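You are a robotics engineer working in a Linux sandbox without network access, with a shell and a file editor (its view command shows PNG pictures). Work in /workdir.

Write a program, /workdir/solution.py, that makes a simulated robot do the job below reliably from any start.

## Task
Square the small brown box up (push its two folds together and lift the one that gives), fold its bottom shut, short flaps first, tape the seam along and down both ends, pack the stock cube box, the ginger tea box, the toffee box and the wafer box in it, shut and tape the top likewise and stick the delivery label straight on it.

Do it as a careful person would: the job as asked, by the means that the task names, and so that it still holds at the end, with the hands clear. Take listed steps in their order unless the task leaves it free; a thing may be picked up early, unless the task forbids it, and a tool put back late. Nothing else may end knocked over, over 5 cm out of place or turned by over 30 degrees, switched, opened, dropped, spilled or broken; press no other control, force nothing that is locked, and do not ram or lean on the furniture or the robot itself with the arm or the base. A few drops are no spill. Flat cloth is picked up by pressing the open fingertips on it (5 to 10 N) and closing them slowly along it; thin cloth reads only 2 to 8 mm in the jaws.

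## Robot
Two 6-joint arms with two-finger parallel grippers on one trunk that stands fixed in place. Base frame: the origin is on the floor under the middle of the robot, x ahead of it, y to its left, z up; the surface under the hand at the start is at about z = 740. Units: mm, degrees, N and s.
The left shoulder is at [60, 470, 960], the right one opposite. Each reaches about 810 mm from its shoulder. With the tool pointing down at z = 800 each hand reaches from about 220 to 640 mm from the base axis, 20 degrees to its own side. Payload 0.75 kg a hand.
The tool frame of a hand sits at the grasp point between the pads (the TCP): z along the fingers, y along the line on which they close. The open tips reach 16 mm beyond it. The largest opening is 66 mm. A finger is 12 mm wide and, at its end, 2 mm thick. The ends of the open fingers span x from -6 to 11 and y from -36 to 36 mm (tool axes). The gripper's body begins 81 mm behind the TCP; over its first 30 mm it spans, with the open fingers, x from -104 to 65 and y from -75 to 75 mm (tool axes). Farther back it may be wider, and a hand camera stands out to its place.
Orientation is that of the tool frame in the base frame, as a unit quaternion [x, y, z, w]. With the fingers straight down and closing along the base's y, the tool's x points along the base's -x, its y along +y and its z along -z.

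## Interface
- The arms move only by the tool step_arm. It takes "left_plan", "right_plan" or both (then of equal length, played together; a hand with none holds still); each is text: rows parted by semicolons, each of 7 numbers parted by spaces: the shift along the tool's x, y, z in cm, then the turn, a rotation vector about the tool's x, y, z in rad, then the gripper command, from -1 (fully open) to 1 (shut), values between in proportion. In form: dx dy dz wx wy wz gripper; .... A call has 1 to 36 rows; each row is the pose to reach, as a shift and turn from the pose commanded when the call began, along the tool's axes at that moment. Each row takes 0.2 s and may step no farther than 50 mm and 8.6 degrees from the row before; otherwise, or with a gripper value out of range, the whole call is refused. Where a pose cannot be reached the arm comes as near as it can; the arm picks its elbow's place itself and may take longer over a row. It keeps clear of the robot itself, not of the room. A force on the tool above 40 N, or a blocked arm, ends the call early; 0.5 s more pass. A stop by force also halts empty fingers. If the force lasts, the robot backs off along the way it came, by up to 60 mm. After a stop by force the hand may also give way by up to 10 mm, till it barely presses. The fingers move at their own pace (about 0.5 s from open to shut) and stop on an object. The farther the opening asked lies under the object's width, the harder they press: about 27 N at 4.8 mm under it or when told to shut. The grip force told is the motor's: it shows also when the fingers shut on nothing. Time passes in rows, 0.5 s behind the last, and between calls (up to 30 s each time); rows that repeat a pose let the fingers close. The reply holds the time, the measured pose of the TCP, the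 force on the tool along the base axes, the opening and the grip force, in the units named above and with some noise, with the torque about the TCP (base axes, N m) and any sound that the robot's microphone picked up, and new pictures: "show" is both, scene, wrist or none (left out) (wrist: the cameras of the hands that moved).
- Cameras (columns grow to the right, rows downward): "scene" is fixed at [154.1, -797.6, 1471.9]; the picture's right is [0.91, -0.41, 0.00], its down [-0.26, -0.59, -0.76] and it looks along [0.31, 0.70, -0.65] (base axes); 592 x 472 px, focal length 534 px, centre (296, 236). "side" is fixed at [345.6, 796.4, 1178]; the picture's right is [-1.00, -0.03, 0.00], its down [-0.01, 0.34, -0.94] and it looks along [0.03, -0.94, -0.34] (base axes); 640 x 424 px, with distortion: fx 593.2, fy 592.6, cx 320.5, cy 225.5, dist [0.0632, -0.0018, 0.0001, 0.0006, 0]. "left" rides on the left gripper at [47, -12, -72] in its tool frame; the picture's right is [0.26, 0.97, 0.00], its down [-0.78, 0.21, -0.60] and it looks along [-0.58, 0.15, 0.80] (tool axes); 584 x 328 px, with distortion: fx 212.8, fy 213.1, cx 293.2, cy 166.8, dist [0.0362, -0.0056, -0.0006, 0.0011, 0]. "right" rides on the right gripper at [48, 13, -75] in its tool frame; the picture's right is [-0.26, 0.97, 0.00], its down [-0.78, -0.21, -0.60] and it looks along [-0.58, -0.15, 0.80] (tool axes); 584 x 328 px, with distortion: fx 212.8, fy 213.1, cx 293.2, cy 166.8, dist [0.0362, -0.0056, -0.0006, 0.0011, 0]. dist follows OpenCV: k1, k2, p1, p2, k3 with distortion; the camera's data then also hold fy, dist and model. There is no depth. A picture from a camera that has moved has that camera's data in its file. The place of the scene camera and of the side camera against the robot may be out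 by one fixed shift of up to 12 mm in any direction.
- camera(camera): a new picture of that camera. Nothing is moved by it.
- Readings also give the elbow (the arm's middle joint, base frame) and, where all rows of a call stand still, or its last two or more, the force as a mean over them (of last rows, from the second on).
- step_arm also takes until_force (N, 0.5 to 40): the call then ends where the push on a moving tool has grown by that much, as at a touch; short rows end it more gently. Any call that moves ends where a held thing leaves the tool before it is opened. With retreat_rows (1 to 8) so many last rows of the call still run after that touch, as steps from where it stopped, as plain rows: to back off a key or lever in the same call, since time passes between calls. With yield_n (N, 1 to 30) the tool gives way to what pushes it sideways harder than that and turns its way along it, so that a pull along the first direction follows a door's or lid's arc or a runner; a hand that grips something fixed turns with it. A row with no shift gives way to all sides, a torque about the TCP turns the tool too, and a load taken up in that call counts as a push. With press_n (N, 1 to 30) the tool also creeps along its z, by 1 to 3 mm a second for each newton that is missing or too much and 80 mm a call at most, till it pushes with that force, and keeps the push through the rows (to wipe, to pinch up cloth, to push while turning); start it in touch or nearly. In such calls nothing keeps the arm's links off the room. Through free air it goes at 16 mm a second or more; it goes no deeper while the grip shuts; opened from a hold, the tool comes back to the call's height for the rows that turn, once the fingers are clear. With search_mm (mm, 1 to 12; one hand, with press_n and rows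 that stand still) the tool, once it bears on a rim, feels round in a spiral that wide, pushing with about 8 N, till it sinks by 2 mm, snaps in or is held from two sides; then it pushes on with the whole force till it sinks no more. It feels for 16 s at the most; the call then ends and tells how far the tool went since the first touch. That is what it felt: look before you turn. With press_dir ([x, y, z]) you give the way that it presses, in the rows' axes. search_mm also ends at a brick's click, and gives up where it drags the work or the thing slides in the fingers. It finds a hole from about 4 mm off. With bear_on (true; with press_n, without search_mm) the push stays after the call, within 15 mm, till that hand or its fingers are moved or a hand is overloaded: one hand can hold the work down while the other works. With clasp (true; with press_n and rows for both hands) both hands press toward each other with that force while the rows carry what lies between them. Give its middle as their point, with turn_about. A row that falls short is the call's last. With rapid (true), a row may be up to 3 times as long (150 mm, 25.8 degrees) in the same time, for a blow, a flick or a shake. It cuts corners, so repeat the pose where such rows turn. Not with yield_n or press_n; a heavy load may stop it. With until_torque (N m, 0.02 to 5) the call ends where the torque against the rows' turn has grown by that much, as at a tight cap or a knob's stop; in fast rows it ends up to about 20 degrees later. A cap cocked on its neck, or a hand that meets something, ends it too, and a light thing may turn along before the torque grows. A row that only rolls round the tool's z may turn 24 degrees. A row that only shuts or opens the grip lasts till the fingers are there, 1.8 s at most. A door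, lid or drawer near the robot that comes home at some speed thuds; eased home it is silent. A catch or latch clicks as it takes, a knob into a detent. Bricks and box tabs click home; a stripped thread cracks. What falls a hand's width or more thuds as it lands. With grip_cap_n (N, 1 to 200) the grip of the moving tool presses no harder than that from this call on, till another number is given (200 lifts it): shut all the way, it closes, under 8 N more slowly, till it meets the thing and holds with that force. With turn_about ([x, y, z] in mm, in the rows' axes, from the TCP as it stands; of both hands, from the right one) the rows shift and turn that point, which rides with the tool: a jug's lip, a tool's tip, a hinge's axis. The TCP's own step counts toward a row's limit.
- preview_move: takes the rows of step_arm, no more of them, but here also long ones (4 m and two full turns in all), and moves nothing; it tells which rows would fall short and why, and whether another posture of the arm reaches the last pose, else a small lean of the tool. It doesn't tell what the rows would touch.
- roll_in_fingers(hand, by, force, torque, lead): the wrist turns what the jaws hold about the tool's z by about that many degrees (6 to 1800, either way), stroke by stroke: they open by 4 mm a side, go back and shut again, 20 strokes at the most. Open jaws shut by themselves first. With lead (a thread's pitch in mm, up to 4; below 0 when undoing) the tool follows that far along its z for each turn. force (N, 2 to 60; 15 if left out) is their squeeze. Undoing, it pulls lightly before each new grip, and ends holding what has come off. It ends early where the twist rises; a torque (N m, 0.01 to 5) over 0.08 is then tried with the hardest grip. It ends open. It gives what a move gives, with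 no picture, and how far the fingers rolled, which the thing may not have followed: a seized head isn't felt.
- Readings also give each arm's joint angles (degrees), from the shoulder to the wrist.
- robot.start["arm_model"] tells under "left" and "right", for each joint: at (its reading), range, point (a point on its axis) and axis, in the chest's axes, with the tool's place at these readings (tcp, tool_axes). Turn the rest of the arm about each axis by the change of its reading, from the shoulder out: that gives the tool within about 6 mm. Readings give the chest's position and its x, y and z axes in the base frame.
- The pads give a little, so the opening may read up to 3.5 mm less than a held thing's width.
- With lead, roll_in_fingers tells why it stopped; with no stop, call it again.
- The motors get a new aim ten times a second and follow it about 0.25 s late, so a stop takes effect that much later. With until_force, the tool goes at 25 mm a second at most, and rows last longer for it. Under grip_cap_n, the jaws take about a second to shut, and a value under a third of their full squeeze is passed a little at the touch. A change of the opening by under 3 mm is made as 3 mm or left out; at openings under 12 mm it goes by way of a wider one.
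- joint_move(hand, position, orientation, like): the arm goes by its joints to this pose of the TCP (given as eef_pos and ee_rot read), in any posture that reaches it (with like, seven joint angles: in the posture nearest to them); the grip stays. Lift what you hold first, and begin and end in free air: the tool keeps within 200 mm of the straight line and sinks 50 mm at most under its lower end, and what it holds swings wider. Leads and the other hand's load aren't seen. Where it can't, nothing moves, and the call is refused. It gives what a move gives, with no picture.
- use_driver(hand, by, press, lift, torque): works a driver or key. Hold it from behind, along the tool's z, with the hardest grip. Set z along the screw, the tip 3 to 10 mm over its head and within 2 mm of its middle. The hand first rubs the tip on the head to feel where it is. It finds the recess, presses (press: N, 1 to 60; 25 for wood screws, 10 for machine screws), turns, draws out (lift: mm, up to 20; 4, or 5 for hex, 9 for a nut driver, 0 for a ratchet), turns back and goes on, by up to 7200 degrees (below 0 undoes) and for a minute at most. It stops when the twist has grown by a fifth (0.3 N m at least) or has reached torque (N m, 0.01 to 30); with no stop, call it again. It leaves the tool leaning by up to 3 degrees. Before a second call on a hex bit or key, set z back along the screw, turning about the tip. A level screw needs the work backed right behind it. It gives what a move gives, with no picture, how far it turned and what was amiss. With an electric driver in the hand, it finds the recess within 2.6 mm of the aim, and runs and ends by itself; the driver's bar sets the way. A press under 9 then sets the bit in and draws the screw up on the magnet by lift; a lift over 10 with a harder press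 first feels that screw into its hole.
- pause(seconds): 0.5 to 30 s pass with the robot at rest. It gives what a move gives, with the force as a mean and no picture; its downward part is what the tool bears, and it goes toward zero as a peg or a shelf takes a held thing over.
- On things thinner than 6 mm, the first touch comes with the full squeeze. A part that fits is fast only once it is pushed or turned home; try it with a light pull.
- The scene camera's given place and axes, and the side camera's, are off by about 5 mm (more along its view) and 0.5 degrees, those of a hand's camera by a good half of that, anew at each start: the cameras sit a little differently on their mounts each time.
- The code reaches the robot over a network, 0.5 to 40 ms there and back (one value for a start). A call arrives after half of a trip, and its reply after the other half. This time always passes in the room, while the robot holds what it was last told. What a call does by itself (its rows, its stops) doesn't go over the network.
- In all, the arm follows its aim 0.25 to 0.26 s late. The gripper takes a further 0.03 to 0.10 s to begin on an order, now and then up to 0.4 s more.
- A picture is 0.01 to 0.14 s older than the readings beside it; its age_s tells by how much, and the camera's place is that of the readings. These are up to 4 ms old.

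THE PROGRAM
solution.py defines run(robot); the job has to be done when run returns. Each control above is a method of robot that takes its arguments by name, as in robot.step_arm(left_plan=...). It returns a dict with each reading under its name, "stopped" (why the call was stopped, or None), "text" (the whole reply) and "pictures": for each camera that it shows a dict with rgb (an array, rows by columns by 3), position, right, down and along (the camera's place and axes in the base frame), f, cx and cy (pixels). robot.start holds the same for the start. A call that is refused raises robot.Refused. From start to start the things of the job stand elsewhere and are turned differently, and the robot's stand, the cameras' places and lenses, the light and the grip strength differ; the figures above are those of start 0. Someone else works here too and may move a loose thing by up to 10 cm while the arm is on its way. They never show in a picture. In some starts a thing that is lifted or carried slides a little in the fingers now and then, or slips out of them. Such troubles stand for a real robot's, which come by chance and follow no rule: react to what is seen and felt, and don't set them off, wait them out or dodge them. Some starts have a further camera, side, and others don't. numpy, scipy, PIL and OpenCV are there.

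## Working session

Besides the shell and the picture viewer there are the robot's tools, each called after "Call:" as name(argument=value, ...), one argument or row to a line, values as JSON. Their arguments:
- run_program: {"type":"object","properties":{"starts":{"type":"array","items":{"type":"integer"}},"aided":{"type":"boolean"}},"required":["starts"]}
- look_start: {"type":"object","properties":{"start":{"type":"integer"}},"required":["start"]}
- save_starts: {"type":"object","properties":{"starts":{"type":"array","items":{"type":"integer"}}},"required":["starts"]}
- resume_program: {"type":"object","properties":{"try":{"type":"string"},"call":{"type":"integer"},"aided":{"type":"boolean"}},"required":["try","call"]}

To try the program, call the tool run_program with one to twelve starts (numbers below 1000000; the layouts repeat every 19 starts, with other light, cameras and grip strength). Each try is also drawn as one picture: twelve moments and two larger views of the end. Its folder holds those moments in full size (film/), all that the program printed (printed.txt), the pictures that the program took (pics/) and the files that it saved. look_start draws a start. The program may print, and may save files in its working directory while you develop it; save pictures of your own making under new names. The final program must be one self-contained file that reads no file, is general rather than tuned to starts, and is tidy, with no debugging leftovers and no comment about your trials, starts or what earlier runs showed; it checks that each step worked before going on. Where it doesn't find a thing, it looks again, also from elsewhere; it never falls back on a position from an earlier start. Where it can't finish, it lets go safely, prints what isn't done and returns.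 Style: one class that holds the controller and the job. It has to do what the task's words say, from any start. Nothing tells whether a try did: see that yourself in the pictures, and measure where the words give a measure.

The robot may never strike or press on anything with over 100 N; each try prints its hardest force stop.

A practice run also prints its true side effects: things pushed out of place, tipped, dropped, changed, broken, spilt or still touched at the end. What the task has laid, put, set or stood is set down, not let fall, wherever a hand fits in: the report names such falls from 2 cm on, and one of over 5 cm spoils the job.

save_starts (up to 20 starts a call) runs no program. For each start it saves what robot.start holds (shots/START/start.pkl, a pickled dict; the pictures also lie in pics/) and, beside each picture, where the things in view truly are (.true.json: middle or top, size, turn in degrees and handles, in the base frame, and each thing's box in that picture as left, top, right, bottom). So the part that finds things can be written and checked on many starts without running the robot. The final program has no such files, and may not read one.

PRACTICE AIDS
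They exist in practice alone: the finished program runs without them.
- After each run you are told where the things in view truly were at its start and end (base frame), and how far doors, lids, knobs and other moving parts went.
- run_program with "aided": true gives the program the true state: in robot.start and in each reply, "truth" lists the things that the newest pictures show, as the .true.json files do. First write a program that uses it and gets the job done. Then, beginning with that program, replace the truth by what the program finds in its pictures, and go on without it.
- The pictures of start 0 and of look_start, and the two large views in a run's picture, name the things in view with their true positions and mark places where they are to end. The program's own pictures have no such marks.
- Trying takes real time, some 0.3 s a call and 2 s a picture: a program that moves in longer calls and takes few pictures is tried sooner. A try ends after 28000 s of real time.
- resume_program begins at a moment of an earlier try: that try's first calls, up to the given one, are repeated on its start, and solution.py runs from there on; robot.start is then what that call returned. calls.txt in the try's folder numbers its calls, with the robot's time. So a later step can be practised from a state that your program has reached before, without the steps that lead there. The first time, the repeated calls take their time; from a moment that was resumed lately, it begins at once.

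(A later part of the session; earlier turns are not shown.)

```bash
cd /workdir && cat src/c_ctrl.py src/f_carry.py
```

```text
BEST, GOOD, WORST = 27, 8, -25
PACKING_GRIPS = [(pitch / 4 - 2, pitch, 0, side) for pitch in (8, 15) for side in (1, -1)]
SHIFTING_GRIPS = [(abs(pitch) / 8 + abs(roll) / 1.5, pitch, roll, side) for pitch in (0, 12, -12, 24, -24, 36)
                  for roll in (0, 9, -9, 17, -17, 23, -23, 28, -28) for side in (1, -1)]


def least(merits):
    """The least of some merits; once one is hopeless, the rest are not worked out."""
    found = BEST
    for merit in merits:
        found = min(found, merit)
        if found < WORST:
            break
    return found


class Trouble(Exception):
    """A step could not be done."""


class Packer:
    """The two arms, what is known of the table, and the job."""

    def __init__(self, robot):
        self.robot = robot
        self.reading = robot.start
        self.random = np.random.default_rng(0)
        # Calibration: joint offsets, shift of the arm's base, pose of the camera on the hand.
        self.offset = {h: np.zeros(6) for h in SIDE}
        self.base = {h: np.zeros(3) for h in SIDE}
        self.mount = dict(MOUNT)
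        self.cast = {}
        # Control: wanted joint readings, their last direction, a correction, and the pose last commanded.
        self.wanted = {h: self.joints(h) for h in SIDE}
        self.way = {h: np.zeros(6) for h in SIDE}
        self.trim = {h: np.zeros(6) for h in SIDE}
        self.load = {h: np.zeros(4) for h in SIDE}
        self.command = {h: forward(h, q - lag(h, q, 0, self.load[h])) for h, q in self.wanted.items()}
        self.opening = {h: OPEN for h in SIDE}
        # The room: each thing's numbers and blocks, balls round what each hand holds, and the hands that are at work.
        self.known = {}
        self.stance = 'flat'
        self.solids = {'stand': [block(pose(), [-200, -800, 700], [175, 800, 836])],
                       'shoulders': [block(pose(p), [-90, -90, -150], [80, 90, 50]) for p in SHOULDER.values()]}
        self.held = {h: np.zeros((0, 4)) for h in SIDE}
        self.holding = {}
        self.busy = set()
        self.heard = ''
        # The job: where the box is shut and where it is filled, how gun and label are held, and what is packed.
        self.bench = self.filling = self.grip = self.pinch = None
        self.packed = {}

    # -------------------------------------------------------------- where the arms are

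    def joints(self, hand):
        return np.radians(np.delete(self.reading[hand + '_joint angles'], 2))

    def tool(self, hand, q):
        return shifted(forward(hand, q + self.offset[hand]), self.base[hand])

    def at(self, hand):
        return self.tool(hand, self.joints(hand))

    def aim(self, hand):
        return self.tool(hand, self.wanted[hand])

    def postures(self, hand, T):
        found = [q - self.offset[hand] for q in inverse(hand, shifted(T, -self.base[hand]))]
        return [q for q in found if (q > JOINT_LOW).all() and (q < JOINT_HIGH).all()]

    def balls(self, hand, path, opening=None, held=None):
        """Centres (postures x balls x 3) and radii of the balls round an arm, its hand and its load."""
        if opening is None:
            opening = self.reading[hand + '_width'] if hand in self.holding else self.opening[hand]
        points, _, R = chain(hand, np.atleast_2d(path) + self.offset[hand])
        points = points + self.base[hand]
        local = np.vstack([hand_balls(hand, opening), self.held[hand] if held is None else held])
        share = np.linspace(.15, 1, 6)[:, None]
        fore = points[:, 4:5] + share * (points[:, 2:3] - points[:, 4:5])
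        centres = points[:, 5:6] + local[:, :3] @ R.transpose(0, 2, 1)
        return np.concatenate([centres, fore], 1), np.r_[local[:, 3], [36] * 6]

    def obstacles(self, ignore=()):
        return [solid for name in self.solids if name not in ignore for solid in self.solids[name]]

    def arm_gap(self, hand, path):
        """For each posture, the distance to the other arm."""
        (centres, radii), (theirs, sizes) = self.balls(hand, path), self.balls(OTHER[hand], self.wanted[OTHER[hand]])
        square = (centres ** 2).sum(-1)[..., None] + (theirs[0] ** 2).sum(-1) - 2 * centres @ theirs[0].T
        return ((np.sqrt(np.maximum(square, 0)) - sizes).min(-1) - radii).min(1)

    def clearance(self, hand, path, ignore=(), opening=None, held=None):
        """For each posture, the least distance to the table, the things on it and the other arm."""
        centres, radii = self.balls(hand, path, opening, held)
        room = np.full(centres.shape[:2], 999.0) if 'table' in ignore else centres[..., 2] - TABLE
        for solid in self.obstacles(ignore):
            room = np.minimum(room, block_distance(centres, solid))
        room = (room - radii).min(1)
        return room if 'arm' in ignore else np.minimum(room, self.arm_gap(hand, path) - 15)

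    # -------------------------------------------------------------- planning

    def follow(self, hand, q, poses, counts):
        """The joint path from q along straight lines through poses, or None if the arm cannot follow."""
        path, start = [q], self.tool(hand, q)
        for T, count in zip(poses, counts):
            done, step = 0.0, 1 / count
            while done < 1 - 1e-9:
                found = self.postures(hand, between(start, T, min(1, done + step)))
                found = [f for f in found if np.abs(f - path[-1]).max() < .25]
                if found:
                    path.append(found[0])
                    done, step = done + step, min(2 * step, 1 / count)
                elif step * count > .2:
                    step /= 2
                else:
                    return None
            start = T

    @staticmethod
    def counts(start, poses, mm, deg):
        steps = [apart(A, B) for A, B in zip([start] + poses, poses)]
        return [max(1, math.ceil(max(far / mm, turn / deg))) for far, turn in steps]

    def ways(self, hand, poses):
        """The joint paths, one for each posture of the wrist that can do it, through these poses."""
        counts = self.counts(poses[0], poses[1:], 30, 7)
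        paths = [self.follow(hand, q, poses[1:], counts) for q in self.postures(hand, poses[0])]
        return [p for p in paths if p is not None]

    @staticmethod
    def ease(path):
        """Degrees to spare along a path: to the joint ends, a stretched elbow and a straight wrist."""
        return math.degrees(min((path - JOINT_LOW).min(), (JOINT_HIGH - path).min(), path[:, 2].min() - .4,
                                np.abs(path[:, 4]).min() + .05))

    def rate(self, hand, poses, ignore=(), opening=None, held=None):
        """The merit (BEST at most) of the best joint path through poses, and that path."""
        best = (-999, None)
        for path in self.ways(hand, poses):
            ease, room = self.ease(path), self.clearance(hand, path, (*ignore, 'arm'), opening, held).min()
            merit = min(ease, 15) + min(room, 12) + 4 * min(ease - 4, 0) + 4 * min(room - 1, 0)
            merit -= .3 * np.abs(path[0] - self.wanted[hand]).sum()
            best = max(best, (merit, path), key=lambda r: r[0])
        return best

    @staticmethod
    def best(options, merit):
        """Of options (cost, ...), the one whose merit less its cost is greatest, without its cost; and its merit."""
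        score, found = -9999, (None, -999)
        for cost, *option in sorted(options, key=lambda o: o[0]):
            if score >= BEST - 2 - cost:
                break
            value = merit(*option)
            if value - cost > score:
                score, found = value - cost, (option, value)
        return found

    def choose(self, hand, script, options, ignore=(), opening=None):
        """The poses that a script gives for the best of its options, and their merit."""
        option, merit = self.best(options, lambda *o: self.rate(hand, script(*o), ignore, opening)[0])
        return script(*option), merit

    def route(self, hand, goal, ignore=()):
        """Corners of a joint path to the goal posture that keeps clear of everything and does not tip the load."""
        start, scale = self.wanted[hand], np.array([500, 500, 400, 200, 250, 120])
        ends = np.array([start, goal])
        at_ends = self.clearance(hand, ends, ignore)

        def length(a, b):
            return np.linalg.norm((a - b) * scale, axis=-1)

        def lever(path):
            return np.abs(np.cross(self.load[hand][:3], chain(hand, path)[2][:, 2])[:, 1]).max()

        def free(a, b):
            path = np.linspace(a, b, int(length(a, b) / 12) + 2)
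            straight = path[np.abs(path[:, 4]) < .17, 3]
            if len(straight) and np.ptp(straight) > .5 or lever(path) > lever(ends) + 4:
                return False
            needed = np.minimum((at_ends - 2 + .15 * length(path[:, None], ends)).min(1), 22)
            return (self.clearance(hand, path, ignore) >= needed).all()

        if free(start, goal):
            return [start, goal]
        trees = [[[start]], [[goal]]]
        for attempt in range(1200):
            mine, theirs = trees[attempt % 2], trees[1 - attempt % 2]
            branch = mine[self.random.integers(len(mine))]
            new = branch[-1] + self.random.uniform(0, .4) * (theirs[0][0] - branch[-1])
            new = new + (self.random.normal(size=6) - [0, 1, .5, 0, 0, 0]) * self.random.uniform(20, 110) / scale
            new = np.clip(new, np.maximum(JOINT_LOW, [-1, -.9, .5, -9, -9, -9]), np.minimum(JOINT_HIGH, [1.8, 9, 2.7, 9, 9, 9]))
            if abs(new[4]) < .2 or not free(branch[-1], new):
                continue
            mine.append(branch + [new])
            nearest = min(theirs, key=lambda b: length(b[-1], new) * self.random.uniform(.6, 1))
            if free(new, nearest[-1]):
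                corners = (mine[-1] + nearest[::-1])[::1 - 2 * (attempt % 2)]
                short = [0]
                while short[-1] < len(corners) - 1:
                    short.append(next(k for k in range(len(corners) - 1, short[-1], -1)
                                      if k == short[-1] + 1 or free(corners[short[-1]], corners[k])))
                return [corners[k] for k in short]
        raise Trouble('the %s arm has no free way' % hand)

    # -------------------------------------------------------------- moving

    def call(self, control, **arguments):
        reply = getattr(self.robot, control)(**arguments)
        if 'clock' in reply:
            self.reading = reply
        self.heard += ''.join(line for line in reply['text'].split('\n') if line.startswith('heard'))
        return reply

    def play(self, paths, **options):
        """Plays joint paths of equal length, aiming past sag and friction."""
        first = 0
        while first < len(next(iter(paths.values()))):
            plans = {hand + '_plan': self.rows(hand, path[first:first + 36]) for hand, path in paths.items()}
            reply = self.call('step_arm', **plans, **options)
            if not reply['stopped'] and 'out of reach' not in reply['text']:
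                first += 36
                continue
            for hand in paths:
                self.wanted[hand], self.way[hand], self.trim[hand] = self.joints(hand), np.zeros(6), np.zeros(6)
                self.command[hand] = forward(hand, self.wanted[hand])
            row = re.search(r'row (\d+).*held thing left', reply['text'])
            if not row or self.holding.keys() & paths.keys():
                raise Trouble('a move ended early: %s' % (reply['stopped'] or 'it was out of reach'))
            first += int(row[1])

    def rows(self, hand, path):
        origin, rows = inv(self.command[hand]), []
        for q in path:
            self.way[hand] = np.clip(self.way[hand] + np.degrees(q - self.wanted[hand]) / .1, -1, 1)
            self.wanted[hand] = q
            self.trim[hand] = self.trim[hand] * (self.trim[hand] * self.way[hand] > 0)
            aim = forward(hand, q + self.trim[hand] - lag(hand, q, self.way[hand], self.load[hand]))
            far, turn = apart(self.command[hand], aim)
            self.command[hand] = between(self.command[hand], aim, 1 / max(far / 49, turn / 8.4, 1))
            step = origin @ self.command[hand]
            row = [*step[:3, 3] / 10, *rotvec(step[:3, :3]), 1 - 2 * self.opening[hand] / OPEN]
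            rows.append(' '.join('%.6f' % v for v in row))
        return ';'.join(rows)

    def move(self, targets, mm=24, deg=5, **options):
        """Moves hands along straight lines, each to a pose or through a list of poses, mm and deg a row."""
        targets = {h: [T] if isinstance(T, np.ndarray) else list(T) for h, T in targets.items()}
        counts = np.max([self.counts(self.aim(h), T, mm, deg) for h, T in targets.items()], 0)
        paths = {h: [self.wanted[h]] for h in targets}
        for leg, count in enumerate(counts):
            for count in (count, 2 * count, 4 * count):
                legs = {h: self.follow(h, paths[h][-1], [T[leg]], [count]) for h, T in targets.items()}
                if any(p is None for p in legs.values()):
                    raise Trouble('a move is out of reach')
                if len({len(p) for p in legs.values()}) == 1:
                    break
            for hand, path in legs.items():
                paths[hand] += list(path[1:]) + [path[-1]] * (max(map(len, legs.values())) - len(path))
        self.play({h: p[1:] for h, p in paths.items()}, **options)

    def travel(self, hand, goal, ignore=()):
        """Takes an arm round whatever is in its way to a posture, more slowly if it carries something."""
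        self.trim[hand] = np.zeros(6)
        stops, path, pace = self.route(hand, goal, ignore), [], .65 if hand in self.holding else 1
        for a, b in zip(stops, stops[1:]):
            poses = [forward(hand, q) for q in np.linspace(a, b, 13)]
            far, turn = 12 * np.max([apart(A, B) for A, B in zip(poses, poses[1:])], 0)
            count = math.ceil(max(far / 36, turn / 6.8, np.abs(a - b).max() / .2, .5) / pace)
            path += [a + (b - a) * k / count for k in (.3, *range(1, count), count - .3, count)]
        self.play({hand: path + [goal]})

    def park(self, hand):
        rest = pose([300, 450 * SIDE[hand], 1090], rot(EY, -25) @ DOWN)
        postures = [q for roll in range(0, 360, 45) for q in self.postures(hand, rest @ pose(R=rot(UP, roll)))]
        self.travel(hand, min(postures, key=lambda q: np.abs(q - self.wanted[hand]).sum()))

    def reach(self, hand, poses, ignore=()):
        """Travels to the first of some poses, in the posture from which the rest are best followed."""
        merit, path = self.rate(hand, poses, ignore)
        if merit < WORST:
            raise Trouble('the %s hand cannot get at its work' % hand)
        if OTHER[hand] not in self.busy and self.arm_gap(hand, path).min() < 50:
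            self.park(OTHER[hand])
        self.travel(hand, path[0])

    def settle(self, *hands):
        """Makes up for what friction still holds the joints back."""
        for hand in hands:
            error = self.wanted[hand] - self.joints(hand)
            self.trim[hand] = self.trim[hand] + np.where(error * self.way[hand] > 0, error, 0)
        self.play({h: [self.wanted[h]] for h in hands})

    def jaws(self, hand, opening, rows=2, **options):
        self.opening[hand] = opening
        self.play({hand: [self.wanted[hand]] * rows}, **options)
        return self.reading[hand + '_width']

    # -------------------------------------------------------------- carrying things

    def take(self, hand, name, script, options, width, opening, force):
        """Closes a hand on a thing from above, the best way that a script gives. Gives the option for that way."""
        def plan():
            option, _ = self.best(options, lambda *o: self.rate(hand, script(*o), (name, 'table'), opening)[0])
            self.reach(hand, script(*option), (name, 'table'))
            return option, script(*option)
        for _ in range(5):
            self.opening[hand], before = opening, self.known[name]
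            plan()
            if np.linalg.norm(self.see(hand, name, here=True)[:2] - before[:2]) > 15:
                continue
            self.opening[hand] = opening
            option, way = plan()
            self.move({hand: way[1]}, mm=16)
            self.settle(hand)
            if self.unmoved(hand, name):
                self.move({hand: way[2]}, mm=8)
                if -5 < self.jaws(hand, 0, rows=6, grip_cap_n=force) - width < 9:
                    self.holding[hand] = (name, way, opening)
                    del self.solids[name]
                    return option
                self.jaws(hand, opening, grip_cap_n=200)
            self.move({hand: way[1::-1]}, mm=16)
        raise Trouble('the fingers missed the %s' % name)

    def put(self, hand, way, opening, into=None):
        """Sets what a hand holds down at the end of a way, and goes back along it."""
        self.reach(hand, way, ('table',))
        if into and not self.unmoved(hand, into):
            raise Trouble('the box has been moved')
        self.move({hand: way[1:-1]}, mm=14)
        self.settle(hand)
        self.move({hand: way[-1]}, mm=6)
        self.unload(hand)
        self.jaws(hand, opening, rows=3, grip_cap_n=200)
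        self.move({hand: way[1::-1] if len(way) == 3 else descent(way[-1])[0]}, mm=14)

    def unload(self, hand):
        self.load[hand], self.held[hand] = np.zeros(4), np.zeros((0, 4))
        return self.holding.pop(hand)[0]

    def put_back(self, hand):
        name, way, opening = self.holding[hand]
        self.put(hand, way[:1:-1], opening)
        self.note(name, self.known[name])

    def grip_for(self, hand, name, solid, grips):
        """The best of some grips on one of the goods, and its merit."""
        return self.best(grips, lambda *grip: self.rate(hand, goods_picking(solid, *grip), (name, 'table'), OPEN)[0])

    def lift_goods(self, hand, name, grips):
        """Picks up one of the goods, and gives the tool's pose in its frame."""
        def script(*grip):
            return goods_picking(self.solids[name][0], *grip)
        half = self.solids[name][0][1]
        pitch, _, side = self.take(hand, name, script, grips, 2 * half[1] - 1, OPEN, 6)
        grip = shifted(goods_grip(half, pitch, 0, side), (self.at(hand) - self.aim(hand))[2, 3] * UP)
        self.load[hand][3] = .8
        self.held[hand] = np.array([[*apply(inv(grip), [x, 0, 0]), half[2]] for x in (-24, 0, 24)])
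        self.move({hand: self.holding[hand][1][3:]}, mm=14)
        return grip

    def handy(self, name, x):
        """The merit of the right hand's grip for packing one of the goods that lies at x."""
        return self.grip_for('right', name, goods_solids(name, x)[0], PACKING_GRIPS)[1]

    def free_spots(self, name):
        spots = [np.r_[x, y, turn, self.known[name][3]]
                 for y in range(-40, 400, 40) for x in range(265, 500, 45) for turn in range(-165, 180, 45)]
        return [x for x in spots if gap(goods_solids(name, x)[0], self.obstacles((name,))) > 25]

    def shift_goods(self, name, spots):
        """Sets one of the goods on one of some spots, if possible where the right hand can take it for packing."""
        def merit(x):
            found = self.rate(hand, descent(goods_solids(name, x)[0][0] @ grip), (name, 'table'), OPEN)[0]
            return found if found < WORST else found + np.clip(self.handy(name, x) - 20, -12, 0)
        grips = {hand: self.grip_for(hand, name, self.solids[name][0], SHIFTING_GRIPS) for hand in SIDE}
        hand = max(SIDE, key=lambda h: grips[h][1] - abs(grips[h][0][1]) / 1.5 + 4 * SIDE[h])
        pitch, _, side = grips[hand][0]
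        grip = goods_grip(self.solids[name][0][1], pitch, 0, side)
        spots = [(abs(x[1]) / 100, x) for x in spots]
        if self.best(spots, merit)[1] < WORST:
            raise Trouble('there is no free spot for the %s' % name)
        grip = self.lift_goods(hand, name, SHIFTING_GRIPS)
        (spot,), _ = self.best(spots, merit)
        self.put(hand, descent(goods_solids(name, spot)[0][0] @ grip), OPEN)
        self.note(name, spot)

    def choose_both(self, script, options, openings, ignore=()):
        """The ways that a script gives the two hands for the best of its options, and their merit."""
        option, merit = self.best(options, lambda *o: least(self.rate(hand, script(hand, *o), ('box', *ignore), opening)[0]
                                                            for hand, opening in zip(SIDE, openings)))
        return {hand: script(hand, *option) for hand in SIDE}, merit

    def together(self, ways, openings, ignore=('box',)):
        """Takes both hands to the beginnings of their ways."""
        for hand, opening in zip(SIDE, openings):
            self.opening[hand] = opening
            self.reach(hand, ways[hand], ignore)
            self.busy.add(hand)
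        self.busy.clear()

    def both(self, ways, first, last, mm):
        self.move({hand: ways[hand][first:last + 1] for hand in SIDE}, mm=mm, deg=6)
```

```bash
cd /workdir && cat src/g_job.py src/z_run.py
```

```text
    # -------------------------------------------------------------- making the box

    def box(self):
        return box_pose(self.stance, self.known[self.stance])

    def crease(self, flap):
        return hinge(flap, 0, self.known[self.stance][3])

    def squaring(self, x, ignore=()):
        """Both hands' ways for squaring a flat carton that lies at x, and their merit."""
        ignore = (*ignore, 'box', 'table')
        stops = [(abs(y) / 15 + abs(slant - 30) / 4, y, slant, side)
                 for y in (0, -30, 30) for slant in (30, 20, 12, 36) for side in (1, -1)]
        lifts = [(abs(y) / 10, y, side) for y in (0, -35, 35) for side in (1, -1)]
        stop, left = self.choose('left', partial(squaring_stop, x), stops, ignore, 0)
        lift, right = self.choose('right', partial(squaring_lift, x), lifts, ignore, OPEN)
        return {'left': stop, 'right': lift}, min(left, right)

    def standing(self, x, ignore=()):
        options = [(abs(along) / 5 + abs(abs(slant) - 20) / 8, along, slant, side)
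                   for along in (0, -25, 25) for slant in (-30, -15, 0, 15, 22, 30, 37) for side in (1, -1)]
        return self.choose('right', partial(standing_up, x, box_pose('inverted', self.bench - CREEP)), options, (*ignore, 'box'), 50)

    def turning(self, x, filling, ignore=()):
        def script(hand, turn, rolls):
            return turning_over(hand, box_pose('inverted', x), box_pose('upright', filling), turn, rolls[hand])
        options = [(abs(left - 100) / 8 + right / 3, turn, dict(left=left, right=right))
                   for turn in (1, -1) for left in (100, 75, 125, 150) for right in (0, 12)]
        return self.choose_both(script, options, (0, OPEN), ignore)

    def sliding(self, stance, x, place, ignore=()):
        def script(hand, along, pitches):
            return clasping(hand, box_pose(stance, x), box_pose(stance, place), 36 if stance == 'upright' else -30, along,
                            pitches[hand])
        options = [(abs(along) / 10 + (left + right - 18) / 4, along, dict(left=left, right=right))
                   for along in (0, -30) for left in (9, 28) for right in (9, 28)]
        return self.choose_both(script, options, (OPEN, OPEN), ignore)

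    def closing(self, B, crease, ignore=()):
        options = [((turn - 38) / 1.5, side, turn) for side in (1, -1) for turn in (38, 46, 54)]
        return self.choose('left', partial(holding_long, B, crease), options, ('box', *ignore), OPEN)

    def course(self, stance, x, grip, ignore=()):
        """The tool's way when it tapes a box that stands at x, and its merit."""
        way = [taping(box_pose(stance, x), *step) @ grip for steps in taping_steps(stance, grip) for step in steps]
        return way, self.rate('right', way, ('box', 'tape gun', *ignore), 22, gun_balls(grip))[0]

    def choose_places(self):
        """Chooses where the box is shut and where it is filled, and gives the place for squaring it."""
        def for_filling(x):
            yield 2 * gap(footprint(x), fixed)
            yield self.turning(x, x, GOODS)[1] + 14

        def for_shutting(x):
            yield 2 * min(gap(footprint(x), fixed), gap(footprint(x - CREEP), fixed))
            yield self.course('upright', x, gun_grip(11), GOODS)[1] + 11
            yield self.course('inverted', x, gun_grip(11), GOODS)[1] + 11
            yield self.closing(box_pose('upright', x), hinge(LEFT), GOODS)[1] + 8
            yield self.sliding('upright', self.filling, x, GOODS)[1] + 12

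        def workable(x):
            room = min(gap(flat_solids(flat + share * (x - flat))[0], fixed) for share in (.5, 1))
            if room < min(12, gap(flat_solids(flat)[0], fixed) - 1):
                return -999
            merit = self.standing(squared(x), GOODS)[1]
            return merit if merit < 0 else min(merit, self.squaring(x, GOODS)[1]) + 6
        fixed, flat = self.obstacles(('box', 'stand', 'shoulders', *GOODS)), self.known['flat']
        shifts = [(np.linalg.norm(shift) / 8, FILLING + shift) for shift in itertools.product((0, -15, 15), (0, 15, 30, 45), (0, 6))]
        (self.filling,), _ = self.best(shifts, lambda x: least(for_filling(x)))
        shifts = [(np.linalg.norm(np.multiply(shift, [1, .7, 2])) / 10, BENCH + shift)
                  for shift in itertools.product((0, 10, -10, -20), (0, -20, -40, -60, 20), (0, -4, -8, -12, 4))]
        (self.bench,), _ = self.best(shifts, lambda x: least(for_shutting(x)))
        places = [(8 + (dx + abs(dy)) / 40 + abs(turn) / 15, flat + [dx, dy, turn])
                  for dx in (0, 30, 60, 90) for dy in (0, -30, 30, 60) for turn in (0, np.clip(-90 - flat[2], -20, 20))]
        return self.best([(0, flat)] + places, workable)[0][0]

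    def make_room(self):
        """Moves the goods that the box or the left hand would hit, and the carton if it lies badly."""
        def free(name, x):
            solid, = goods_solids(name, x)
            return gap(solid, areas) > 10 and all((block_distance(c, solid) - r).min() > 8 for c, r in lanes)
        place = self.choose_places()
        astray = np.abs(place - self.known['flat']).max() > 1
        areas = [footprint(self.bench - CREEP, 10), footprint(self.filling, 45)] + (flat_solids(place) if astray else [])
        ways = [ways['left'] for ways, _ in (self.squaring(place), self.sliding('upright', self.filling, self.bench, GOODS),
                                             *[self.turning(x, self.filling, GOODS) for x in (self.bench, self.filling)])]
        paths = [self.rate('left', way, ('box', 'table', *GOODS), 0)[1] for way in ways]
        lanes = [self.balls('left', path, 0) for path in paths if path is not None]
        for name in sorted(GOODS, key=lambda name: -self.known[name][1]):
            if not free(name, self.known[name]):
                self.shift_goods(name, [x for x in self.free_spots(name) if free(name, x)])
        if astray:
            way, _ = self.choose('right', partial(dragging, self.known['flat'], place),
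                                 [(0, turn) for turn in range(0, 360, 90)], ('box', 'table'), OPEN)
            self.reach('right', way, ('box', 'table'))
            self.move({'right': way[1:]}, mm=6, deg=2)
            self.note('flat', place)

    def square(self):
        self.see('right', 'flat')
        self.make_room()
        ways, _ = self.squaring(self.see('right', 'flat'))
        stop, lift = ways.values()
        self.together(ways, (0, OPEN), ('box', 'table'))
        if not self.unmoved('right', 'flat'):
            raise Trouble('the box has been moved')
        self.both(ways, 1, 1, 8)
        self.move({'right': lift[2]}, mm=3)
        self.move({'right': lift[3:7]}, mm=4)
        self.move({'right': lift[7:9]}, mm=8)
        self.move({'left': stop[2:5], 'right': lift[8:11]}, mm=6)
        self.move({'right': lift[11]}, mm=5)
        self.move({'left': stop[5:]}, mm=15)
        self.move({'right': lift[12:]}, mm=8)
        self.note('tube', squared(self.known['flat']))
        if abs(self.see('right', 'tube')[3]) > 30:
            raise Trouble('the box has sprung back')

    def stand_up(self):
        """Stands the tube on its top flaps, so that its bottom is up."""
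        way, _ = self.standing(self.known['tube'])
        self.opening['right'] = OPEN
        self.park('left')
        self.reach('right', way, ('box',))
        self.move({'right': way[1]}, mm=12)
        if not 1 < self.jaws('right', 0) < 12:
            self.jaws('right', OPEN)
            raise Trouble('the fingers missed the flap')
        self.move({'right': way[2:6]}, mm=12, deg=4)
        self.jaws('right', 50)
        self.move({'right': way[6]})
        self.note('inverted', np.r_[self.bench - CREEP, .7 * self.known['tube'][3], np.zeros(4)])
        self.see('right', 'inverted')

    def turn_over(self):
        if self.turning(self.see('right', 'inverted'), self.filling)[1] < 3:
            self.slide(self.filling)
        ways, _ = self.turning(self.known['inverted'], self.filling)
        self.together(ways, (0, OPEN))
        self.both(ways, 1, 1, 12)
        self.settle(*SIDE)
        for first, last, mm in ((2, 2, 4), (3, 16, 12), (17, 17, 5), (18, 19, 8)):
            self.both(ways, first, last, mm)
        self.note('inverted', np.r_[self.filling, self.known['inverted'][3:]])
        if self.taped(0):
            raise Trouble('the box has not turned over')
        self.note('upright', np.r_[self.filling, np.zeros(5)])

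    def slide(self, place):
        """Both hands clasp the standing box and slide it to a place, unless it stands there."""
        x = self.known[self.stance]
        if np.linalg.norm(x[:2] - place[:2]) > 20 or abs(x[2] - place[2]) > 7:
            ways, _ = self.sliding(self.stance, x, place)
            self.together(ways, (OPEN, OPEN))
            self.both(ways, 1, 1, 12)
            self.settle(*SIDE)
            self.both(ways, 2, 2, 4)
            self.both(ways, 3, 6, 7)
            self.note(self.stance, np.r_[place, x[3:]])
            self.see('right', self.stance)

    def bend_long_flaps(self, script, rest):
        ways = {hand: script(hand, self.box()) for hand in SIDE}
        self.together(ways, (OPEN, OPEN))
        self.both(ways, 1, 99, 7)
        self.note_flaps({LEFT: rest, RIGHT: rest})
        self.see('right', 'upright')

    # -------------------------------------------------------------- packing

    def next_goods(self):
        """The first of the goods still to be packed that lies, or can be laid, where the right hand can take it."""
        for name in GOODS:
            if name not in self.packed.values():
                if self.handy(name, self.known[name]) > GOOD:
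                    return name
                spots = [x for x in self.free_spots(name) if self.handy(name, x) > GOOD]
                if spots:
                    self.shift_goods(name, spots)
                    return name
        raise Trouble('the right hand cannot get at the goods')

    def pack(self):
        def way_in(row, tilt, turn):
            end = packing(self.box(), half, column, row, tilt) @ pose(R=rot(UP, turn)) @ grip
            return [shifted(end, self.box()[:3, :3] @ [-x * column, -y * row, z]) for x, y, z in ((10, 25, 200), (2, 2, 35), (0, 0, 2))]
        if self.see('right', 'upright')[[4 + LEFT, 4 + RIGHT]].mean() > -10:
            self.bend_long_flaps(spreading, -25)
        name = self.next_goods()
        grip = self.lift_goods('right', name, PACKING_GRIPS)
        half = goods_solids(name, self.known[name])[0][1]
        column = 1 if GOODS[name][1][2] > 35 else -1
        options = [(abs(tilt - 15) / 2 - row, row, tilt, turn) for row in (1, -1) if (column, row) not in self.packed
                   for tilt in (12, 15, 18, 21) for turn in (0, 180)]
        opening = min(2 * half[1] + 9, OPEN)
        (row, *rest), _ = self.best(options, lambda *o: self.rate('right', way_in(*o), ('table',), opening)[0])
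        self.put('right', way_in(row, *rest), opening, 'upright')
        middle = self.known['upright'][:2]
        if not self.spot([self.picture('right')], name, middle - [110, 75], middle + [110, 75], [0]):
            raise Trouble('the %s is not in the box' % name)
        self.packed[column, row] = name

    # -------------------------------------------------------------- shutting and taping

    def fold(self, flap, along):
        script = partial(folding, self.box(), self.crease(flap), along, flap in (NEAR, FAR))
        options = [(abs(slant) / 2, side, slant) for side in (1, -1) for slant in (0, 8, -8, 16, -16)]
        way, _ = self.choose('right', script, options, ('box',), 0)
        self.opening['right'] = 0
        self.reach('right', way, ('box',))
        self.move({'right': way[1]}, mm=15)
        self.move({'right': way[2:]}, mm=7)
        return way

    def note_flaps(self, angles):
        self.note(self.stance, with_flaps(self.known[self.stance], angles))

    def fold_in(self):
        """Folds the short upper flaps, and the left one over them so that it keeps them down."""
        lowest = self.known[self.stance][[4 + LEFT, 4 + RIGHT]].min()
        if lowest < -8:
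            self.bend_long_flaps(partial(raising, start=lowest), 5)
        self.slide(self.bench)
        self.park('left')
        for flap in (NEAR, FAR, NEAR, FAR):
            if self.known[self.stance][4 + flap] < 52:
                way = self.fold(flap, 0)
                self.move({'right': [way[-3], shifted(way[-3], 100 * UP)]})
                self.note_flaps({flap: 68})
                self.see('right', self.stance, otherwise={flap: 10})
        if self.known[self.stance][[4 + NEAR, 4 + FAR]].min() < 45:
            raise Trouble('the short flaps do not stay folded')
        self.slide(self.bench)
        fold, _ = self.choose('left', partial(folding_left, self.box(), self.crease(LEFT)),
                              [(0, 0, 0), (5, -10, 7), (10, -20, 14), (15, -30, 20)], ('box',), OPEN)
        hold = holding_short(self.box())
        self.together({'left': fold, 'right': hold}, (OPEN, OPEN))
        self.move({'right': hold[1]})
        self.move({'right': hold[2]}, mm=6)
        self.move({'left': fold[1]}, mm=15)
        self.move({'left': fold[2:6]}, mm=7)
        self.move({'right': [shifted(hold[2], 30 * UP), back(shifted(hold[2], 30 * UP), 100)]})
        self.move({'left': fold[6:9]}, mm=7)
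        self.move({'left': fold[9:] + [shifted(fold[-1], [-30, 190, 30])]})
        self.note_flaps({NEAR: 85, FAR: 85, LEFT: 43})
        self.see('right', self.stance)

    def shut(self):
        """Folds the upper flaps as far as they are still open, and leaves the left hand holding them down."""
        if self.known[self.stance][4 + LEFT] < 30:
            self.fold_in()
        standing = self.known[self.stance][4 + RIGHT] < 75
        if standing:
            self.fold(RIGHT, -55)
            self.note_flaps({RIGHT: 90})
            self.busy = {'right'}
        hold, _ = self.closing(self.box(), self.crease(LEFT))
        self.opening['left'] = OPEN
        self.reach('left', hold, ('box',))
        self.move({'left': hold[1:]}, mm=7)
        if standing:
            self.move({'right': shifted(self.aim('right'), self.box()[:3, :3] @ [0, -60, 100])})
        self.busy = {'left'}
        self.note_flaps(dict.fromkeys(range(4), 90))
        if self.see('right', self.stance, otherwise={RIGHT: 45})[4 + RIGHT] < 70:
            raise Trouble('the long flaps are not down')

    def gun_in_hand(self, grip):
        """How far from this grip a picture shows the gun to have slid between the jaws."""
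        def slid(s):
            return pose([s[0], 0, s[1]], rot(EY, s[2]))

        def model(s):
            return gun_model(self.at('right') @ slid(s) @ inv(grip))
        views = [self.picture('right')]
        rough = self.search(views, model, [np.array([0, 0, a]) for a in range(-30, 31, 6)], [4, 4, 3])
        return slid(self.refine(views, model, rough, [4, 4, 4])[0])

    def take_gun(self):
        """Brings the gun to the far end of the box, and tells whether it sits well enough in the hand to tape with."""
        course = partial(self.course, self.stance, self.known[self.stance])
        self.see('right', 'tape gun')
        costs = {slant: 44 - slant - course(gun_grip(slant))[1] for slant in (15, 11, 7)}
        options = [(cost + abs(aside - 40) / 10, slant, aside) for slant, cost in costs.items() for aside in range(0, 81, 20)]
        self.take('right', 'tape gun', lambda *o: gun_picking(self.known['tape gun'], *o), options, 22, 44, 100)
        G = lying(self.known['tape gun'], GUN_HEIGHT)
        grip = inv(G) @ self.aim('right') @ pose((inv(self.aim('right')) @ self.at('right'))[:3, 3] * [1, 0, 1])
        self.load['right'], self.held['right'] = np.r_[inv(grip)[:3, 3], 4.5], gun_balls(grip)
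        self.move({'right': self.holding['right'][1][3:]}, mm=8, deg=3)
        self.reach('right', course(grip)[0], ('box',))
        self.grip = grip @ inv(self.gun_in_hand(grip))
        return course(self.grip)[1] > WORST

    def roll(self, steps, mm=6):
        self.move({'right': [taping(self.box(), *step) @ self.grip for step in steps]}, mm=mm, deg=3)

    def tape(self):
        """Runs the gun up the far end, along the seam and down the near end, and cuts the tape there."""
        for _ in range(2):
            if self.take_gun():
                break
            self.put_back('right')
        else:
            raise Trouble('the tape gun keeps slipping')
        coming, rising, starting, crossing, rounding, falling, cutting, leaving = taping_steps(self.stance, self.grip)
        self.roll(coming, mm=10)
        self.roll(rising, mm=4)
        self.roll(starting)
        aside, _ = self.choose('left', partial(holding_aside, self.aim('left'), self.box()),
                               [(turn / 2, turn) for turn in range(0, 33, 8)], ('box',))
        self.move({'left': aside[1:]}, mm=10)
        self.roll(crossing)
        self.roll(rounding)
        self.roll(falling, mm=4)
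        self.heard = ''
        self.roll(cutting)
        self.roll(leaving, mm=10)
        self.move({'left': [aside[2], back(aside[2], 100)]})
        self.busy.clear()
        self.put_back('right')
        if 'snap' not in self.heard:
            raise Trouble('the tape was not cut')

    def taped(self, end):
        """Whether a picture shows tape down the far (1) or the near end (-1) of the box, or along its seam (0)."""
        B = self.box()
        points = np.linspace([113.5 * end, 0, 43], [113.5 * end, 0, 21], 6) if end else np.linspace([-95, 0, TOP], [95, 0, TOP], 20)
        places = self.viewpoints('right', apply(B, points.mean(0)), (170, 270), (30, 55) if end else (0, 35), ('box',),
                                 heading(-end * B[:3, 0]) + np.array([-35, 35]) if end else (0, 360), 22, 1000)
        if not len(places):
            raise Trouble('the tape is not to be seen')
        self.opening['right'] = OPEN
        self.travel('right', min(places, key=lambda q: np.abs(q - self.wanted['right']).sum()))
        view = self.picture('right')
        pixels = np.array([project(view, self.camera(view), apply(B, points + y * EY)) for y in (-7, 7, -52, 52)]).T[::-1]
        hue = map_coordinates(cv2.blur(view['layers'][0] - view['layers'][1], (3, 3)), pixels, order=1)
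        visible = map_coordinates(view['colours'] != COLOURS.index('hidden'), pixels, order=0).all(1)
        browner = hue[:, :2].min(1) - hue[:, 2:].max(1) > .12
        self.log('HUE', end, fmt(100 * (hue[:, :2].min(1) - hue[:, 2:].max(1)) * visible))
        return browner[visible].sum() > .8 * max(visible.sum(), len(points) / 2)

    def seal(self):
        folded = self.known[self.stance][4 + RIGHT] > 30
        self.see('right', self.stance, otherwise={LEFT: 45, RIGHT: 45} if folded else None)
        self.shut()
        self.tape()
        if not all(self.taped(end) or self.taped(end) for end in (1, 0, -1)):
            raise Trouble('the tape has gaps')

    # -------------------------------------------------------------- the label

    def labelling(self):
        """The left hand's ways to peel the label off and to lay it on the box, the label's place there, and their merit."""
        def ways(turn, side, aside):
            grip, place = label_grip(turn, side), self.box() @ pose([0, aside, TOP])
            return peeling(lying(self.known['feeder'], FEEDER_HEIGHT), grip), laying(place, grip), place

        def merit(*option):
            return least(self.rate('left', way, (touched,), 26)[0] for way, touched in zip(ways(*option), ('feeder', 'box')))
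        option, found = self.best([(abs(turn + 15) / 5 + aside / 10, turn, side, aside)
                                   for turn in (0, -15, -25, -35, -45) for side in (1, -1) for aside in (0, 12, 25)], merit)
        return *ways(*option), found

    def peel(self):
        """Takes the label from its feeder; the box makes way if it has to."""
        self.see('left', 'feeder')
        if self.labelling()[3] < GOOD:
            self.see('right', 'upright')
            self.slide(self.filling)
        way = self.labelling()[0]
        self.opening['left'] = 26
        self.reach('left', way, ('feeder',))
        self.settle('left')
        self.move({'left': way[1]}, mm=6)
        self.jaws('left', 0)
        self.move({'left': way[2:]}, mm=6)
        self.pinch = inv(lying(self.known['feeder'], FEEDER_HEIGHT)) @ way[1]
        self.picture('left')

    def label(self):
        if self.pinch is None:
            self.peel()
        self.busy = {'left'}
        self.see('right', 'upright')
        places = [(aside / 10, self.box() @ pose([0, aside, TOP])) for aside in (0, 12, 25)]
        (place,), _ = self.best(places, lambda place: self.rate('left', laying(place, self.pinch), ('box',))[0])
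        lay = laying(place, self.pinch)
        self.reach('left', lay, ('box',))
        self.move({'left': lay[1:3]}, mm=6, deg=3)
        self.dab(place, [38])
        self.opening['left'] = 14
        self.move({'left': [lay[3], lay[3]]})
        self.move({'left': lay[4]}, mm=4)
        self.move({'left': lay[5]})
        self.busy.clear()
        self.move({'right': shifted(self.aim('right'), 35 * UP)})
        self.dab(place, [14, -14, -42])
        self.move({'right': shifted(self.aim('right'), 60 * UP)})
        self.note('label', [*place[:2, 3], heading(place[:, 0])])
        self.see('right', 'label')

    def dab(self, place, spots):
        """Presses the label on at some spots along it, and stays on the last."""
        way, _ = self.choose('right', partial(dabbing, place, spots), [(0, 1), (0, -1)], ('box',), 36)
        self.opening['right'] = 36
        self.reach('right', way, ('box',))
        self.move({'right': way[1:]}, mm=6)

    # -------------------------------------------------------------- the whole job

    def let_go(self):
        """Draws both hands back from whatever they touch, and sets down what they hold."""
        self.busy.clear()
        for hand in SIDE:
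            width = self.reading[hand + '_width']
            if hand in self.holding and width < 10:
                name = self.unload(hand)
                self.note(name, np.r_[self.at(hand)[:2, 3], self.known[name][2:]])
                self.jaws(hand, OPEN, grip_cap_n=200)
            elif hand not in self.holding and width > self.opening[hand] + 1.5:
                self.jaws(hand, min(width + 25, OPEN), grip_cap_n=200)
            ways = [shifted(back(self.at(hand), far), up * UP) for far, up in ((50, 40), (0, 60), (50, 0))]
            ways = [T for T in ways if self.follow(hand, self.wanted[hand], [T], [6]) is not None]
            if ways and self.clearance(hand, self.wanted[hand])[0] < 20:
                self.move({hand: ways[0]}, mm=10)
        for hand in list(self.holding):
            self.put_back(hand)
        for hand in SIDE:
            self.park(hand)

    def steps(self):
        return [('find the things', self.survey), ('square the box', self.square), ('stand it up', self.stand_up),
                ('shut and tape its bottom', self.seal), ('turn it over', self.turn_over),
                *[('pack the %s of the goods' % count, self.pack) for count in ('first', 'second', 'third', 'last')],
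                ('shut and tape the top', self.seal), ('stick the label on', self.label), ('clear the hands', self.let_go)]

    def attempt(self, what, step):
        try:
            step()
            return True
        except (Trouble, self.robot.Refused) as trouble:
            print('Could not %s: %s.' % (what, trouble))
            return False

    def work(self):
        steps = self.steps()
        for k, (what, step) in enumerate(steps):
            for _ in range(3):
                if self.attempt(what, step):
                    break
                self.attempt('let go', self.let_go)
            else:
                print('Not done: %s.' % ', '.join(what for what, _ in steps[k:]))
                return
        print('The box is packed, taped and labelled.')


def run(robot):
    Packer(robot).work()
```

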